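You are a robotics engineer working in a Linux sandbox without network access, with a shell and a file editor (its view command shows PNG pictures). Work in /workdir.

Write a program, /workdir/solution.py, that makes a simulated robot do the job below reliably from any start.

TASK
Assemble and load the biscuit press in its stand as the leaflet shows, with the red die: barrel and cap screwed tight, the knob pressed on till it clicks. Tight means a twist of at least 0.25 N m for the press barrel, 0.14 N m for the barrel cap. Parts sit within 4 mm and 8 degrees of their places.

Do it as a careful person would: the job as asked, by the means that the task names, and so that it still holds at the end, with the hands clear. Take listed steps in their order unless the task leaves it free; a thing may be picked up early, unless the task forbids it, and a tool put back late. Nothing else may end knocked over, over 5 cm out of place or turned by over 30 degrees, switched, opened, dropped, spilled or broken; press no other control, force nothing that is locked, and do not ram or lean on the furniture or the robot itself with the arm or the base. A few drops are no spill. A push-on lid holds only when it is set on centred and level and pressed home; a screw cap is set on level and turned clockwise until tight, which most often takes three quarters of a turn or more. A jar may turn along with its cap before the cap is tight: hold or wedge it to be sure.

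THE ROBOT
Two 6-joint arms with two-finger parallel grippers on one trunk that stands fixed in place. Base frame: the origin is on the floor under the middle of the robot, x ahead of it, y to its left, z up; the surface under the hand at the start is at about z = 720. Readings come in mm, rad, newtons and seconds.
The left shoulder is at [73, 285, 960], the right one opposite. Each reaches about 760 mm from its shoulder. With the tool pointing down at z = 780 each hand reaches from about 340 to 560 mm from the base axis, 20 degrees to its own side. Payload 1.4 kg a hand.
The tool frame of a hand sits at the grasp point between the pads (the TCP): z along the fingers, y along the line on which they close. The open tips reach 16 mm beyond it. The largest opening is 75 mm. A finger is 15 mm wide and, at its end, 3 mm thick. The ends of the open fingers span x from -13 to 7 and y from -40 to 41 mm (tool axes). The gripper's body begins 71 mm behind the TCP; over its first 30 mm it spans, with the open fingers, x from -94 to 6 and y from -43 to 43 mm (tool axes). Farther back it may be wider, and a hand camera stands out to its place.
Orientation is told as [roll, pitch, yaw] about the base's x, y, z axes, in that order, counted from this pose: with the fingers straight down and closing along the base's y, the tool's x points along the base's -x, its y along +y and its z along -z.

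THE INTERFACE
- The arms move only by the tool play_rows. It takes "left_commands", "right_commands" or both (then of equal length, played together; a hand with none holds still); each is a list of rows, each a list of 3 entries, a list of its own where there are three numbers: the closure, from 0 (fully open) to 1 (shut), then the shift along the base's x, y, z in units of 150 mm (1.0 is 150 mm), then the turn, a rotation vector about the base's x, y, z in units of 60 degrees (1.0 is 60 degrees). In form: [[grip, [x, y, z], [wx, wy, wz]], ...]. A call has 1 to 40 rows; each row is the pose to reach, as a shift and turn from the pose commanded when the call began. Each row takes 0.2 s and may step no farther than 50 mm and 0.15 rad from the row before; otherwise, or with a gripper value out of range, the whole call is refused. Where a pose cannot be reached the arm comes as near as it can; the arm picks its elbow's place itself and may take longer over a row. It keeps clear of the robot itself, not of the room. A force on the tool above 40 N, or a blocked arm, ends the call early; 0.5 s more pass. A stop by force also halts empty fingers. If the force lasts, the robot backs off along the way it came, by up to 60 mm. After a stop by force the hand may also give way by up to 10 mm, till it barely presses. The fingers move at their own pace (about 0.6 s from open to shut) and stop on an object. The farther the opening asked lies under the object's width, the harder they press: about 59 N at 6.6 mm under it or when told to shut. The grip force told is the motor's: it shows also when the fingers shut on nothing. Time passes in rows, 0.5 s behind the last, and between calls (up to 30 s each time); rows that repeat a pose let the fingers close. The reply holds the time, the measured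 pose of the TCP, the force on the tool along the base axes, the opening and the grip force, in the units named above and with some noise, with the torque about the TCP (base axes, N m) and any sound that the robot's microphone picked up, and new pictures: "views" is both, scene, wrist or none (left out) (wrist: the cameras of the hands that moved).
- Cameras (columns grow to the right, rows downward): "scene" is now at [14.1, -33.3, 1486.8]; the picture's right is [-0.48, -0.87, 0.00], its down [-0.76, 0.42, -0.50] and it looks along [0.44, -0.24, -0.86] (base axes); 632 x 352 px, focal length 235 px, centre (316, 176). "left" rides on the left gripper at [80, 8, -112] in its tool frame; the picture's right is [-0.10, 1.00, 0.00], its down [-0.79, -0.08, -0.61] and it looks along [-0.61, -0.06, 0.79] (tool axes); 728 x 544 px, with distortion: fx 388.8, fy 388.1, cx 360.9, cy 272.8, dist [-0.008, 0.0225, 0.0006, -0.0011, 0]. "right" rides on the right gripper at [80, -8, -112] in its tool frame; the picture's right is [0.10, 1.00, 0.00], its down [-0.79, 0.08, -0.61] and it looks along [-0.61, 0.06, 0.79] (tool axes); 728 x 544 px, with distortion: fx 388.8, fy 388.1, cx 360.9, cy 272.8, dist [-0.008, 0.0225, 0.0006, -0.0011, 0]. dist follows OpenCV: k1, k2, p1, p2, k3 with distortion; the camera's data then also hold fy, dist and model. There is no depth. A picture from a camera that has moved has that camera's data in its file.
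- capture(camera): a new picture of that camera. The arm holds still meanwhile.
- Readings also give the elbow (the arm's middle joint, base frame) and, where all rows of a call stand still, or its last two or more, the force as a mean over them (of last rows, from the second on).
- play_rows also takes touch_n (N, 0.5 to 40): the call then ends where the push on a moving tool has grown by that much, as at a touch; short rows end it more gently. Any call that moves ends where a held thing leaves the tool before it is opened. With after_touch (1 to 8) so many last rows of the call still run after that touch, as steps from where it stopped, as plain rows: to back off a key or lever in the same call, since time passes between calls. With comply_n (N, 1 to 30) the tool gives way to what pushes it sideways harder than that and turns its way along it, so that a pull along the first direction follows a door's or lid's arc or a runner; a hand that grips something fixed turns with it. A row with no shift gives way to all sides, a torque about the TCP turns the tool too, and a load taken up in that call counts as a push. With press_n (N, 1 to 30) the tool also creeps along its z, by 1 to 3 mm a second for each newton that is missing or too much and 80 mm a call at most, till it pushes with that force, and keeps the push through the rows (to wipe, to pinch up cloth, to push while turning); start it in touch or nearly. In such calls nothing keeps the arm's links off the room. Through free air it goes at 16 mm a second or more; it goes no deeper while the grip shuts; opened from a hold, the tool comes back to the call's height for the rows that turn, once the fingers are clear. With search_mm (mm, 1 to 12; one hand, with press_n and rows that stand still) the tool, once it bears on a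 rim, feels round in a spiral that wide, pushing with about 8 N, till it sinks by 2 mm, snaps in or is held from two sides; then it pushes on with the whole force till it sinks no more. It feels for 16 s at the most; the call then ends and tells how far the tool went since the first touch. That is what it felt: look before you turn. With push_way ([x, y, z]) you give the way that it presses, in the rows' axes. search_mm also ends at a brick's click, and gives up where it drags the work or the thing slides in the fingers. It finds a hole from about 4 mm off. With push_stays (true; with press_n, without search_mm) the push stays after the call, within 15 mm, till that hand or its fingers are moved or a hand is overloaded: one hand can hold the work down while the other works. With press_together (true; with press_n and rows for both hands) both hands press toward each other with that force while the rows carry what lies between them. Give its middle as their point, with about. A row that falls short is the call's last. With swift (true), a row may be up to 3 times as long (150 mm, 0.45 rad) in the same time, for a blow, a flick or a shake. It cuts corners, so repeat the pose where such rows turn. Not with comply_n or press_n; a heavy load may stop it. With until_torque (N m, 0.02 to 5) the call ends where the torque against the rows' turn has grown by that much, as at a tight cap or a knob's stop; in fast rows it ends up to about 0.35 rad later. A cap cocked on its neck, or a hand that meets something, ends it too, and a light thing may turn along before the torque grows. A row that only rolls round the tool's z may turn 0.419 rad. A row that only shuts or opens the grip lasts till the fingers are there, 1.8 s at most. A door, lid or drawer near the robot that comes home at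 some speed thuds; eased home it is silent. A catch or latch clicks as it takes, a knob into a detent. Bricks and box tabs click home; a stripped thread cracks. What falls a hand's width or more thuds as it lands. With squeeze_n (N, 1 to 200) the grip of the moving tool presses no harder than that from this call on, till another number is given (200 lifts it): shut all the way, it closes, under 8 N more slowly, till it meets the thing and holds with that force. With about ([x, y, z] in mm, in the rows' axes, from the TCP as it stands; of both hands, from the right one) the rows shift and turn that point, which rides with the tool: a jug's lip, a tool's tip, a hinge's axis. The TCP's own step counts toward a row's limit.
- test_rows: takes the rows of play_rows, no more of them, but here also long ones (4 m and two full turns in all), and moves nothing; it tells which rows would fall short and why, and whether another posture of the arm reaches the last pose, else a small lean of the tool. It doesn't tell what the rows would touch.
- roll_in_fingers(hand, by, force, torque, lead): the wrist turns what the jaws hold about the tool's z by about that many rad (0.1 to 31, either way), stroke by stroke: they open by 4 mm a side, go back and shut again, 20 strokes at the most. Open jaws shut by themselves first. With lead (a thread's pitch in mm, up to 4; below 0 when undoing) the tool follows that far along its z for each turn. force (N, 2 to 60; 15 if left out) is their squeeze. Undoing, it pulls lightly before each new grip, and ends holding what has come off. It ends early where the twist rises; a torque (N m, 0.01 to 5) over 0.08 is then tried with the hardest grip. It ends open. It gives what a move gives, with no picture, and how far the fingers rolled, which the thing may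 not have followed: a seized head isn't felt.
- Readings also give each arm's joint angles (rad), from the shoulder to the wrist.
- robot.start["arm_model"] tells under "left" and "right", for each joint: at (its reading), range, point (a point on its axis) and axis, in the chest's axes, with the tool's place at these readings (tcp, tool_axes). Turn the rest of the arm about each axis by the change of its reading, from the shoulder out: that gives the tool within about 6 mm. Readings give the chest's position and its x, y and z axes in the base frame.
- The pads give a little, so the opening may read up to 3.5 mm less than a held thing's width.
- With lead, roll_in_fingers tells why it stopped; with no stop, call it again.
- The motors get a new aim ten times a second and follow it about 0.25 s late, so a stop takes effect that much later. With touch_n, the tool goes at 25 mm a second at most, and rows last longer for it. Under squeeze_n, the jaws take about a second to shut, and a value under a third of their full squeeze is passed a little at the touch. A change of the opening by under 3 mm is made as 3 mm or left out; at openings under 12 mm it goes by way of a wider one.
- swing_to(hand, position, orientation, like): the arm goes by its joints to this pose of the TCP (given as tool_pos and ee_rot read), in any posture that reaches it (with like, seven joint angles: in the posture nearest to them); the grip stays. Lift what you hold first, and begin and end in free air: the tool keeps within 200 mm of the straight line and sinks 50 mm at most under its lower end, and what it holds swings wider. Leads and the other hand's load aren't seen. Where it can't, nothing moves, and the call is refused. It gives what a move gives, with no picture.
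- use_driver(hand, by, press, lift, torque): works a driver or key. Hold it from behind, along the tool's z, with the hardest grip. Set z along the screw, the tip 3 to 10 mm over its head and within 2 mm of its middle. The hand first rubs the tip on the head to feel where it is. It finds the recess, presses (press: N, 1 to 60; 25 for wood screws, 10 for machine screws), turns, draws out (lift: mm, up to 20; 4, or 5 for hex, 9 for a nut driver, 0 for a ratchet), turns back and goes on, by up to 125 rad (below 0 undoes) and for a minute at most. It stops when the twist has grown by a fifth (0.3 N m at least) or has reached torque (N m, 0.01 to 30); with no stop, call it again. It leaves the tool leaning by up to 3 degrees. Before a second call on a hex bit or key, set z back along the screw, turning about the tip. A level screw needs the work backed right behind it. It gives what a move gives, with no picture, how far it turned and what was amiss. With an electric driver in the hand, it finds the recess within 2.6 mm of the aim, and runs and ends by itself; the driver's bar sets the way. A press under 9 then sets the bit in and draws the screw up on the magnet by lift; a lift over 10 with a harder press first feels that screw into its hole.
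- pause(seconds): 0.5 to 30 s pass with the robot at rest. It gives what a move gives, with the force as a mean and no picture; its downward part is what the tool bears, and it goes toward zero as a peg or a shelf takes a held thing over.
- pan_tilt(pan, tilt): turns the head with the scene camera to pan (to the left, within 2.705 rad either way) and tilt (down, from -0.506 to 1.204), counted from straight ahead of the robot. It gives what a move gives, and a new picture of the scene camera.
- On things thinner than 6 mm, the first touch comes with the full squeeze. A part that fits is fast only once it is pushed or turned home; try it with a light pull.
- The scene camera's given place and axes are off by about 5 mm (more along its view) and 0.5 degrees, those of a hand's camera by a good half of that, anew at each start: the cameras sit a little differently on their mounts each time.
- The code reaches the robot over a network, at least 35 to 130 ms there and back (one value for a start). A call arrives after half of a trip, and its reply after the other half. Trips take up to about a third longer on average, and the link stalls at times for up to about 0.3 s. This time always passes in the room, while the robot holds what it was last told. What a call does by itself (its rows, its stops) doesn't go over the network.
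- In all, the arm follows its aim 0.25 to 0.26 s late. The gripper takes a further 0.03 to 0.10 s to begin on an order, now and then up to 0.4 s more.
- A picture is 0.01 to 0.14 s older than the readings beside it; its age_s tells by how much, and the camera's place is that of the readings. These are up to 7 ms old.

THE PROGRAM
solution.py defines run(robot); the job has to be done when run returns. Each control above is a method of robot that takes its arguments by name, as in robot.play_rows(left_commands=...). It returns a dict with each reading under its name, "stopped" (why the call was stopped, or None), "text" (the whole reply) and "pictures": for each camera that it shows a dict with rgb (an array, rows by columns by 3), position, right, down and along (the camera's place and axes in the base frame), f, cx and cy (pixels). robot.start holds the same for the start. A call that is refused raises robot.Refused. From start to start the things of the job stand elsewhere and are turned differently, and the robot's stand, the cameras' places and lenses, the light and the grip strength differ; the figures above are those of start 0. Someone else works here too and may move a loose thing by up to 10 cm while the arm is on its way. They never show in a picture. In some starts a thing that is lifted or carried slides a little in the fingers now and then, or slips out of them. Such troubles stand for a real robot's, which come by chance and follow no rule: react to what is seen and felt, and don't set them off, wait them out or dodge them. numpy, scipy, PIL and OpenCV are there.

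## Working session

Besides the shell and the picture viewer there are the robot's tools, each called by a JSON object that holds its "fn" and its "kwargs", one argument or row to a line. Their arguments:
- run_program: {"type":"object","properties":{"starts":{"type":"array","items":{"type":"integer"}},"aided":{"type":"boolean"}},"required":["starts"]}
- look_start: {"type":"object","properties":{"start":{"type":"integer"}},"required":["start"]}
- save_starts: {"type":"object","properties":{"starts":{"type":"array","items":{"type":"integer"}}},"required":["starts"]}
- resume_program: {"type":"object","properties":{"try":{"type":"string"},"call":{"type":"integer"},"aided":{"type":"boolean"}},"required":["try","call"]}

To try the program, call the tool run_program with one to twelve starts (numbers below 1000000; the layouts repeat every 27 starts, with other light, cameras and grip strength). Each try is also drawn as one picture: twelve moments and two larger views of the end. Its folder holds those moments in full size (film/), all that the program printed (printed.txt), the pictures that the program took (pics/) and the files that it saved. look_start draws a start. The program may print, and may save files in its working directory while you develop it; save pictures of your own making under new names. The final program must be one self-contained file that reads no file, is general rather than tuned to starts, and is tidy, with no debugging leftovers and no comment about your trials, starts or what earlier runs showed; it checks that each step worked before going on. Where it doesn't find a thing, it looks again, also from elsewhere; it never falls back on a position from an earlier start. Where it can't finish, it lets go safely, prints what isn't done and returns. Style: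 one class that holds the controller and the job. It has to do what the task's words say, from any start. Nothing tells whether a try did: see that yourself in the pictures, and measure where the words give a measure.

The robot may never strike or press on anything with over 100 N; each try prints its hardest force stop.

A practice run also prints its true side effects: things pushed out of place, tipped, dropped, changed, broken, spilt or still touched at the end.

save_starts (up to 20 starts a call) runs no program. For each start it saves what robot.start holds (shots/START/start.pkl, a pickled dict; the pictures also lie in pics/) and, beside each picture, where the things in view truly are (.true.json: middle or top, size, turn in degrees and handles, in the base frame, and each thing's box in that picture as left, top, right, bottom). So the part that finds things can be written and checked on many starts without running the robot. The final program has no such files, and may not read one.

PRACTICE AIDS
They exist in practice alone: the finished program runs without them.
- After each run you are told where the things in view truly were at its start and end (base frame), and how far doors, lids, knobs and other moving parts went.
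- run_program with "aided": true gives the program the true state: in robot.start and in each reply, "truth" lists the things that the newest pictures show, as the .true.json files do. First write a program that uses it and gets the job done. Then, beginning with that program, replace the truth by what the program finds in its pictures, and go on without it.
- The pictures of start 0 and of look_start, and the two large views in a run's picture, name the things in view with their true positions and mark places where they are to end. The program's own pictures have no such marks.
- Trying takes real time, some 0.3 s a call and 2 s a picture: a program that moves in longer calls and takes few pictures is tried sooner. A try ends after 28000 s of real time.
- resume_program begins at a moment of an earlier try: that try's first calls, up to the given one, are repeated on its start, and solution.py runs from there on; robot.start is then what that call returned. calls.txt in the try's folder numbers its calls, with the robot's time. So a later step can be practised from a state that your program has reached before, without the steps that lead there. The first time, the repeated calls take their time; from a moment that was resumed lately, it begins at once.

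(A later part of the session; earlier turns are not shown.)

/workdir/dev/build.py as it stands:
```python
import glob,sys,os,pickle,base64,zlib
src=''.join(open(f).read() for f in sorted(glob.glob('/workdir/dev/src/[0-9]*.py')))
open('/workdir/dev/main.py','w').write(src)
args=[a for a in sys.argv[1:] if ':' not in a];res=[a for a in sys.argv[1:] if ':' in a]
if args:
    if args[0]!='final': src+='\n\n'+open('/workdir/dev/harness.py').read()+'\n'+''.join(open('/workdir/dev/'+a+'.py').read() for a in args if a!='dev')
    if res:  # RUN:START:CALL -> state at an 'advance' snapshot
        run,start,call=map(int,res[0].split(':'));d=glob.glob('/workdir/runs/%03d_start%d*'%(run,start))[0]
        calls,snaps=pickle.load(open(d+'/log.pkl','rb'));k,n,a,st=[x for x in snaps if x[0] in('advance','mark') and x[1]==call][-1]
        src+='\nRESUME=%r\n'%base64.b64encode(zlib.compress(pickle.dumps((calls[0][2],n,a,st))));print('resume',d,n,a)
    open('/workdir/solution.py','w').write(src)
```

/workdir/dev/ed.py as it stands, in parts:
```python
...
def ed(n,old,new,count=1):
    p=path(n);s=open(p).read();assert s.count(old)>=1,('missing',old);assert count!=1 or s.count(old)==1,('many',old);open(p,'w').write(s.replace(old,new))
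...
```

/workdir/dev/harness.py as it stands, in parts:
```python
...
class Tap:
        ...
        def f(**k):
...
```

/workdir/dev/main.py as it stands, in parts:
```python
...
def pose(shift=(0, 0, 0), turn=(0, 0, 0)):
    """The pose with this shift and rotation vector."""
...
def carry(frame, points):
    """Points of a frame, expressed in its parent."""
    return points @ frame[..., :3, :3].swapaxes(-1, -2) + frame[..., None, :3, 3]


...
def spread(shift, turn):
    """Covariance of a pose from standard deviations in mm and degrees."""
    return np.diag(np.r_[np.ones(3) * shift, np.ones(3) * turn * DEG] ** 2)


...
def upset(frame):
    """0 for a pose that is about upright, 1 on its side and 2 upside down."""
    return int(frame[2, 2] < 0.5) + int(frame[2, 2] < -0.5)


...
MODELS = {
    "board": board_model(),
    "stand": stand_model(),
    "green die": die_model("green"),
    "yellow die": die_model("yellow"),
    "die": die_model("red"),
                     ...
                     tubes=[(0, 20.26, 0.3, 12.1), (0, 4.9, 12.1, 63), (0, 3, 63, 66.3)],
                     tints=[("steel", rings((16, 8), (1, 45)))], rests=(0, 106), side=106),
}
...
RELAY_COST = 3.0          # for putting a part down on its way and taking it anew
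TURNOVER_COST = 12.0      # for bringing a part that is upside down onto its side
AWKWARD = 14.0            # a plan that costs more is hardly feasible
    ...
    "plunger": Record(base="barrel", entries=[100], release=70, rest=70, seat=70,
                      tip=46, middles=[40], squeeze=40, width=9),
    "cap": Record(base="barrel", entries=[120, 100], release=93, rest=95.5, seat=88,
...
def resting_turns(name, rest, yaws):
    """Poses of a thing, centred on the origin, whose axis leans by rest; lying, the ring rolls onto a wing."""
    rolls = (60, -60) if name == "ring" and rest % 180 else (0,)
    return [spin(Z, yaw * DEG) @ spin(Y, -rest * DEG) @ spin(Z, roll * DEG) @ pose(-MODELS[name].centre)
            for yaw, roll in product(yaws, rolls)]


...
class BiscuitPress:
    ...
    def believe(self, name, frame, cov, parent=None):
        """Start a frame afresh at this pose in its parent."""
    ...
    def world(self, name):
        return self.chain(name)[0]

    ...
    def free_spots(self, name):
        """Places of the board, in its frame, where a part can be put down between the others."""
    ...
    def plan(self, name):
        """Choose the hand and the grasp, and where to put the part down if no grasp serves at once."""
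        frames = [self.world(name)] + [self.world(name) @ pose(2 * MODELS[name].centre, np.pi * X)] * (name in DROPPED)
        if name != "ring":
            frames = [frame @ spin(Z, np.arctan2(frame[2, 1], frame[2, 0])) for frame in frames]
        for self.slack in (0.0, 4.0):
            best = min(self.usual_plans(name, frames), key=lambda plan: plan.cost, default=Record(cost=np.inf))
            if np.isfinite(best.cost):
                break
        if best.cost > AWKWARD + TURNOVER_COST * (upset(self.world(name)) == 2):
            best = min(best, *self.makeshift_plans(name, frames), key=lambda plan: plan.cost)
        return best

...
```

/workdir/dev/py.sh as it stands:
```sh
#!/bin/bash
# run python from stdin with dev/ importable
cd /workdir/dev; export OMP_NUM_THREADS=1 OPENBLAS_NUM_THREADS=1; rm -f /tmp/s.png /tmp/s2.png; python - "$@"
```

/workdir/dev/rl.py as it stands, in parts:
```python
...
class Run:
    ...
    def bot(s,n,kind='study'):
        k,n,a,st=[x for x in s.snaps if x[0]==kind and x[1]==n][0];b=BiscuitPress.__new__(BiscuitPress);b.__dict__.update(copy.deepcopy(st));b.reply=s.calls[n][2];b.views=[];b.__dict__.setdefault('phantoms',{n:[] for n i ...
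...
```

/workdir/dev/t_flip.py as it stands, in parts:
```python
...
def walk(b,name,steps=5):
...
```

```bash
cd /workdir/dev; ./py.sh <<'E'
from ed import *
ed(4,'tip=46, middles=[40], squeeze=40, width=9)','tip=46, middles=[40, 46], squeeze=40, width=9)')
ed(2,'rests=(0, 106), side=106','rests=(0, 107), side=107')
ed(7,'''        if best.cost > AWKWARD + TURNOVER_COST * (upset(self.world(name)) == 2):
''','''        turnovers = upset(self.world(name))
        if name == "barrel" and turnovers == 1:     # it can be stood up whichever way it points
            turnovers = 0
        if best.cost > AWKWARD + TURNOVER_COST * turnovers:
''')
ed(4,'TURNOVER_COST = 12.0      # for bringing a part that is upside down onto its side','TURNOVER_COST = 6.0       # for each quarter turn that brings a part upright')
E
python build.py; cat > t_lying.py <<'E'
from rl import *
from t_flip import walk
rng=np.random.default_rng(1)
for rn,st in eval(sys.argv[1]):
    r=Run(rn,st);n=[x for x in r.snaps if x[0]=='advance' and x[2][0]=='plunger'][0][1]
    for k in range(3):
        b,_=r.bot(n,'advance');b.tried=[];b.parents['plunger']='board';sp=b.free_spots('plunger');s=sp[rng.integers(len(sp))]
        turn=resting_turns('plunger',rng.uniform(106,108),[rng.uniform(0,360)])[0]
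        b.believe('plunger',pose(s-(0.5+carry(turn,MODELS['plunger'].skin)[:,2].min())*Z)@turn,spread(1,1),'board');f=b.world('plunger');t=time.time()
        print(st,f[:2,3],'axis %.0f'%np.degrees(np.arctan2(f[1,2],f[0,2])),walk(b,'plunger'),'%.0fs'%(time.time()-t),flush=True)
E
export OMP_NUM_THREADS=1 OPENBLAS_NUM_THREADS=1; (timeout 330 python t_lying.py "[(56,127),(56,151),(53,27),(53,66)]" > /tmp/a.txt 2>&1 &  timeout 330 python t_lying.py "[(53,67),(53,76),(53,139),(53,70)]" > /tmp/b.txt 2>&1; wait); cat /tmp/a.txt /tmp/b.txt
```

```text
127 [ 551.  -107.9] axis 143  | l g-60 w48 c7.7 >0 w60 gap17 | l g23 w22 c1.6 FIT 5s
127 [669.6 107. ] axis -156  | l g-73 w36 c11.0s >M107 w34 gap19 | l g-60 w47 c7.6 >0 w60 gap17 | l g23 w22 c1.6 FIT 13s
127 [ 516.9 -242.6] axis -121  | r g-89 w20 c9.1s >M107 w18 gap20 | r g90 w17 c14.9 >107 w17 gap16 | l g-60 w47 c7.6 >0 w60 gap17 | l g23 w22 c1.6 FIT 21s
151 [ 375.4 -211.7] axis 98  | l g-60 w47 c10.1 >0 w60 gap10 | r g30 w30 c2.1 FIT 8s
151 [ 457.3 -228. ] axis -153  | r g-60 w47 c10.1 >0 w60 gap10 | r g30 w30 c2.1 FIT 7s
151 [ 463.5 -113. ] axis -163  | r g-60 w48 c10.0 >0 w60 gap10 | r g30 w30 c2.1 FIT 7s
27 [450.3 103.1] axis -126  | r g-60 w46 c9.1 >0 w60 gap10 | r g15 w15 c1.2 FIT 6s
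27 [581.9 -42.5] axis -176  | r g-76 w34 c10.2s >M107 w32 gap17 | r g60 w47 c7.9 >0 w60 gap18 | r g15 w15 c1.2 FIT 14s
27 [375.1 109.8] axis -96  | r g-60 w47 c9.3 >0 w60 gap10 | r g15 w15 c1.2 FIT 7s
66 [ 432.9 -283.7] axis 78  | r g112 w4 c13.6 >107 w5 gap17 | l g-60 w47 c7.6 >0 w60 gap17 | r g23 w22 c1.6 FIT 14s
66 [343.6  50.4] axis -169  | r g-90 w17 c15.5 >107 w17 gap15 | l g-60 w47 c7.6 >0 w60 gap17 | r g23 w22 c1.6 FIT 14s
66 [ 434.5 -284.2] axis 81  | r g112 w6 c13.7 >107 w5 gap17 | l g-60 w47 c7.6 >0 w60 gap17 | r g23 w22 c1.6 FIT 14s
67 [ 432.5 -199. ] axis 141  | r g112 w4 c16.3 >107 w5 gap17 | l g-60 w47 c8.9 >0 w60 gap10 | r g0 w0 c1.1 FIT 14s
67 [352.3 133.9] axis -159  | l g90 w18 c16.5 >107 w17 gap16 | l g-60 w47 c8.9 >0 w60 gap10 | r g0 w0 c1.1 FIT 13s
67 [341.4 208.8] axis -124  | r g-60 w48 c9.2 >0 w60 gap10 | l g15 w15 c1.2 FIT 7s
76 [556.2 -87.7] axis 145  | l g-60 w47 c8.8 >0 w60 gap17 | l g23 w22 c1.6 FIT 7s
76 [667.1  88. ] axis -107  | r g-58 w53 c14.6s >M107 w49 gap19 | r g-60 w47 c9.6 >0 w60 gap17 | r g45 w45 c2.9 FIT 15s
76 [650.5  22.4] axis -116  | r g-60 w48 c12.1 >0 w60 gap10 | l g23 w22 c1.6 FIT 6s
139 [386.9 182.8] axis -123  | r g-60 w46 c9.1 >0 w60 gap10 | r g15 w15 c1.2 FIT 7s
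139 [527.5 -46.8] axis -174  | r g-90 w16 c16.9 >107 w17 gap15 | l g-60 w47 c9.0 >0 w60 gap10 | l g8 w7 c1.2 FIT 14s
139 [ 380.5 -112. ] axis -94  | r g90 w17 c16.2 >107 w17 gap16 | r g-60 w47 c9.1 >0 w60 gap10 | r g15 w15 c1.2 FIT 13s
70 [432.2  23.4] axis 74  | l g-60 w48 c10.0 >0 w60 gap10 | r g30 w30 c2.1 FIT 7s
70 [ 405.  -119.4] axis -173  | l g90 w17 c16.0 >107 w17 gap16 | l g60 w47 c8.7 >0 w60 gap33 | r g30 w30 c2.1 FIT 14s
70 [433.8  22.7] axis 77  | l g-60 w46 c10.0 >0 w60 gap10 | r g30 w30 c2.1 FIT 7s
```

```bash
cd /workdir; python dev/build.py final; awk 'length>120' solution.py | wc -l; wc -l solution.py; cp solution.py dev/final_057.py; rm -rf dev/src_057; cp -r dev/src dev/src_057; python -c "import ast;ast.parse(open('solution.py').read());print('ok')"; diff dev/final_054.py solution.py
```

```text
0
2145 solution.py
ok
246c246
< BOARD_HALF, STAND_HALF = np.array([(360.0, 140.0), (75.0, 55.0)])
---
> BOARD_HALF, STAND_HALF, BLOCKS_HALF = np.array([(360.0, 140.0), (75.0, 55.0), (48.0, 34.0)])
356c356
<                      tints=[("steel", rings((16, 8), (1, 45)))], rests=(0, 106), side=106),
---
>                      tints=[("steel", rings((16, 8), (1, 45)))], rests=(0, 107), side=107),
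712c712
< TURNOVER_COST = 12.0      # for bringing a part that is upside down onto its side
---
> TURNOVER_COST = 6.0       # for each quarter turn that brings a part upright
746c746
<                       tip=46, middles=[40], squeeze=40, width=9),
---
>                       tip=46, middles=[40, 46], squeeze=40, width=9),
852a853,857
>     def doubt_arm(self, hand):
>         """Let the next pictures calibrate an arm anew."""
>         for j in range(6):
>             self.loosen((hand, j), 0.3 * LINK_DOUBT[j])
> 
993c998
<         """Height of the table, the board or the stand's base under spots of the board's frame."""
---
>         """Height of the table, the board or the stand under spots of the board's frame."""
998c1003,1004
<             height[(abs(local[:, :2]) < STAND_HALF).all(1)] = 16
---
>             for half, top in ((STAND_HALF, 16), (BLOCKS_HALF, 28)):
>                 height[(abs(local[:, :2]) < half).all(1)] = top
1016a1023,1035
>     def propped_groups(self, name):
>         """Candidate poses on and round the stand, each tilted so that the thing lies lowest."""
>         shape = MODELS[name]
>         spots = grid(*(np.arange(-half, half, 5.0) for half in STAND_HALF + shape.size), [0])
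>         spots = carry(self.frames["stand"], spots)
>         relief = self.ground(grid(*2 * [np.arange(-600.0, 600)], [0]), name).reshape(1200, -1).T.astype(np.float32)
>         for yaw in range(0, 360, 12):
>             turns = np.array([resting_turns(name, tilt, [yaw])[0] for tilt in range(0, 181, 10)])
>             heights = [(sample(relief, (spots[:, None] + skin)[..., :2] + 600) - skin[:, 2]).max(1)
>                        for skin in carry(turns, shape.skin)]
>             for turn, before, height, after in zip(turns[1:], heights, heights[1:], heights[2:]):
>                 yield turn, (spots + np.outer(height, Z))[(height < before) & (height < after)]
> 
1060c1079,1080
<             doubt = 0.12 * beyond + 0.12 * (leans[0] > 35) + 0.3 * ramp(leans.min(), 24, 34)
---
>             propped = self.ground(carry(frame, MODELS[name].skin), name).max() > 0
>             doubt = 0.12 * beyond + 0.12 * (leans[0] > 35) + 0.3 * ramp(leans.min(), 24, 34) * (not propped)
1080,1081c1100,1102
<         for rest in shape.rests:
<             guesses = shortlist(shape, views, masks, self.resting_groups(name, rest))
---
>         searches = [self.resting_groups(name, rest) for rest in shape.rests]
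>         for groups in searches + [self.propped_groups(name)] * (name in JOB):
>             guesses = shortlist(shape, views, masks, groups)
1159a1181,1184
>             if not self.held(hand):
>                 self.opening[hand] = 75
>             if name == "stand":
>                 self.doubt_arm(hand)
1402a1428,1430
>     def awaits_knob(self):
>         return self.parents.get("cap") == "stand" and not self.clicked
> 
1510c1538,1541
<         if best.cost > AWKWARD + TURNOVER_COST * (upset(self.world(name)) == 2):
---
>         turnovers = upset(self.world(name))
>         if name == "barrel" and turnovers == 1:     # it can be stood up whichever way it points
>             turnovers = 0
>         if best.cost > AWKWARD + TURNOVER_COST * turnovers:
1563c1594
<         if name not in ("plunger", "knob") or self.parents.get("cap") != "stand" or self.clicked:
---
>         if name not in ("plunger", "knob") or not self.awaits_knob():
1727,1728c1758
<             for j in range(6):
<                 self.loosen((view.camera[0], j), 0.3 * LINK_DOUBT[j])
---
>             self.doubt_arm(view.camera[0])
1863,1864c1893,1894
<         """How far the plunger has to rise: clear of the dough for the knob, and back once that is on."""
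<         self.clicked &= self.parents["knob"] == "stand"
---
>         """How far the plunger has to rise: clear of the dough while the knob is due, else onto the dough."""
>         self.clicked &= self.parents.get("knob") == "stand"
1867c1897
<         return (JOB["plunger"].seat if self.clicked else RAISED) - self.height("plunger")
---
>         return (RAISED if self.awaits_knob() else JOB["plunger"].seat) - self.height("plunger")
2058a2089,2091
>         elif name == "plunger" and hand == "stand" and self.height(name) < JOB[name].entries[0] - 3:
>             self.loosen(name, spread((1, 1, 3), 2))
>             self.shift_plunger()        # pulled out, it would take the press along
```

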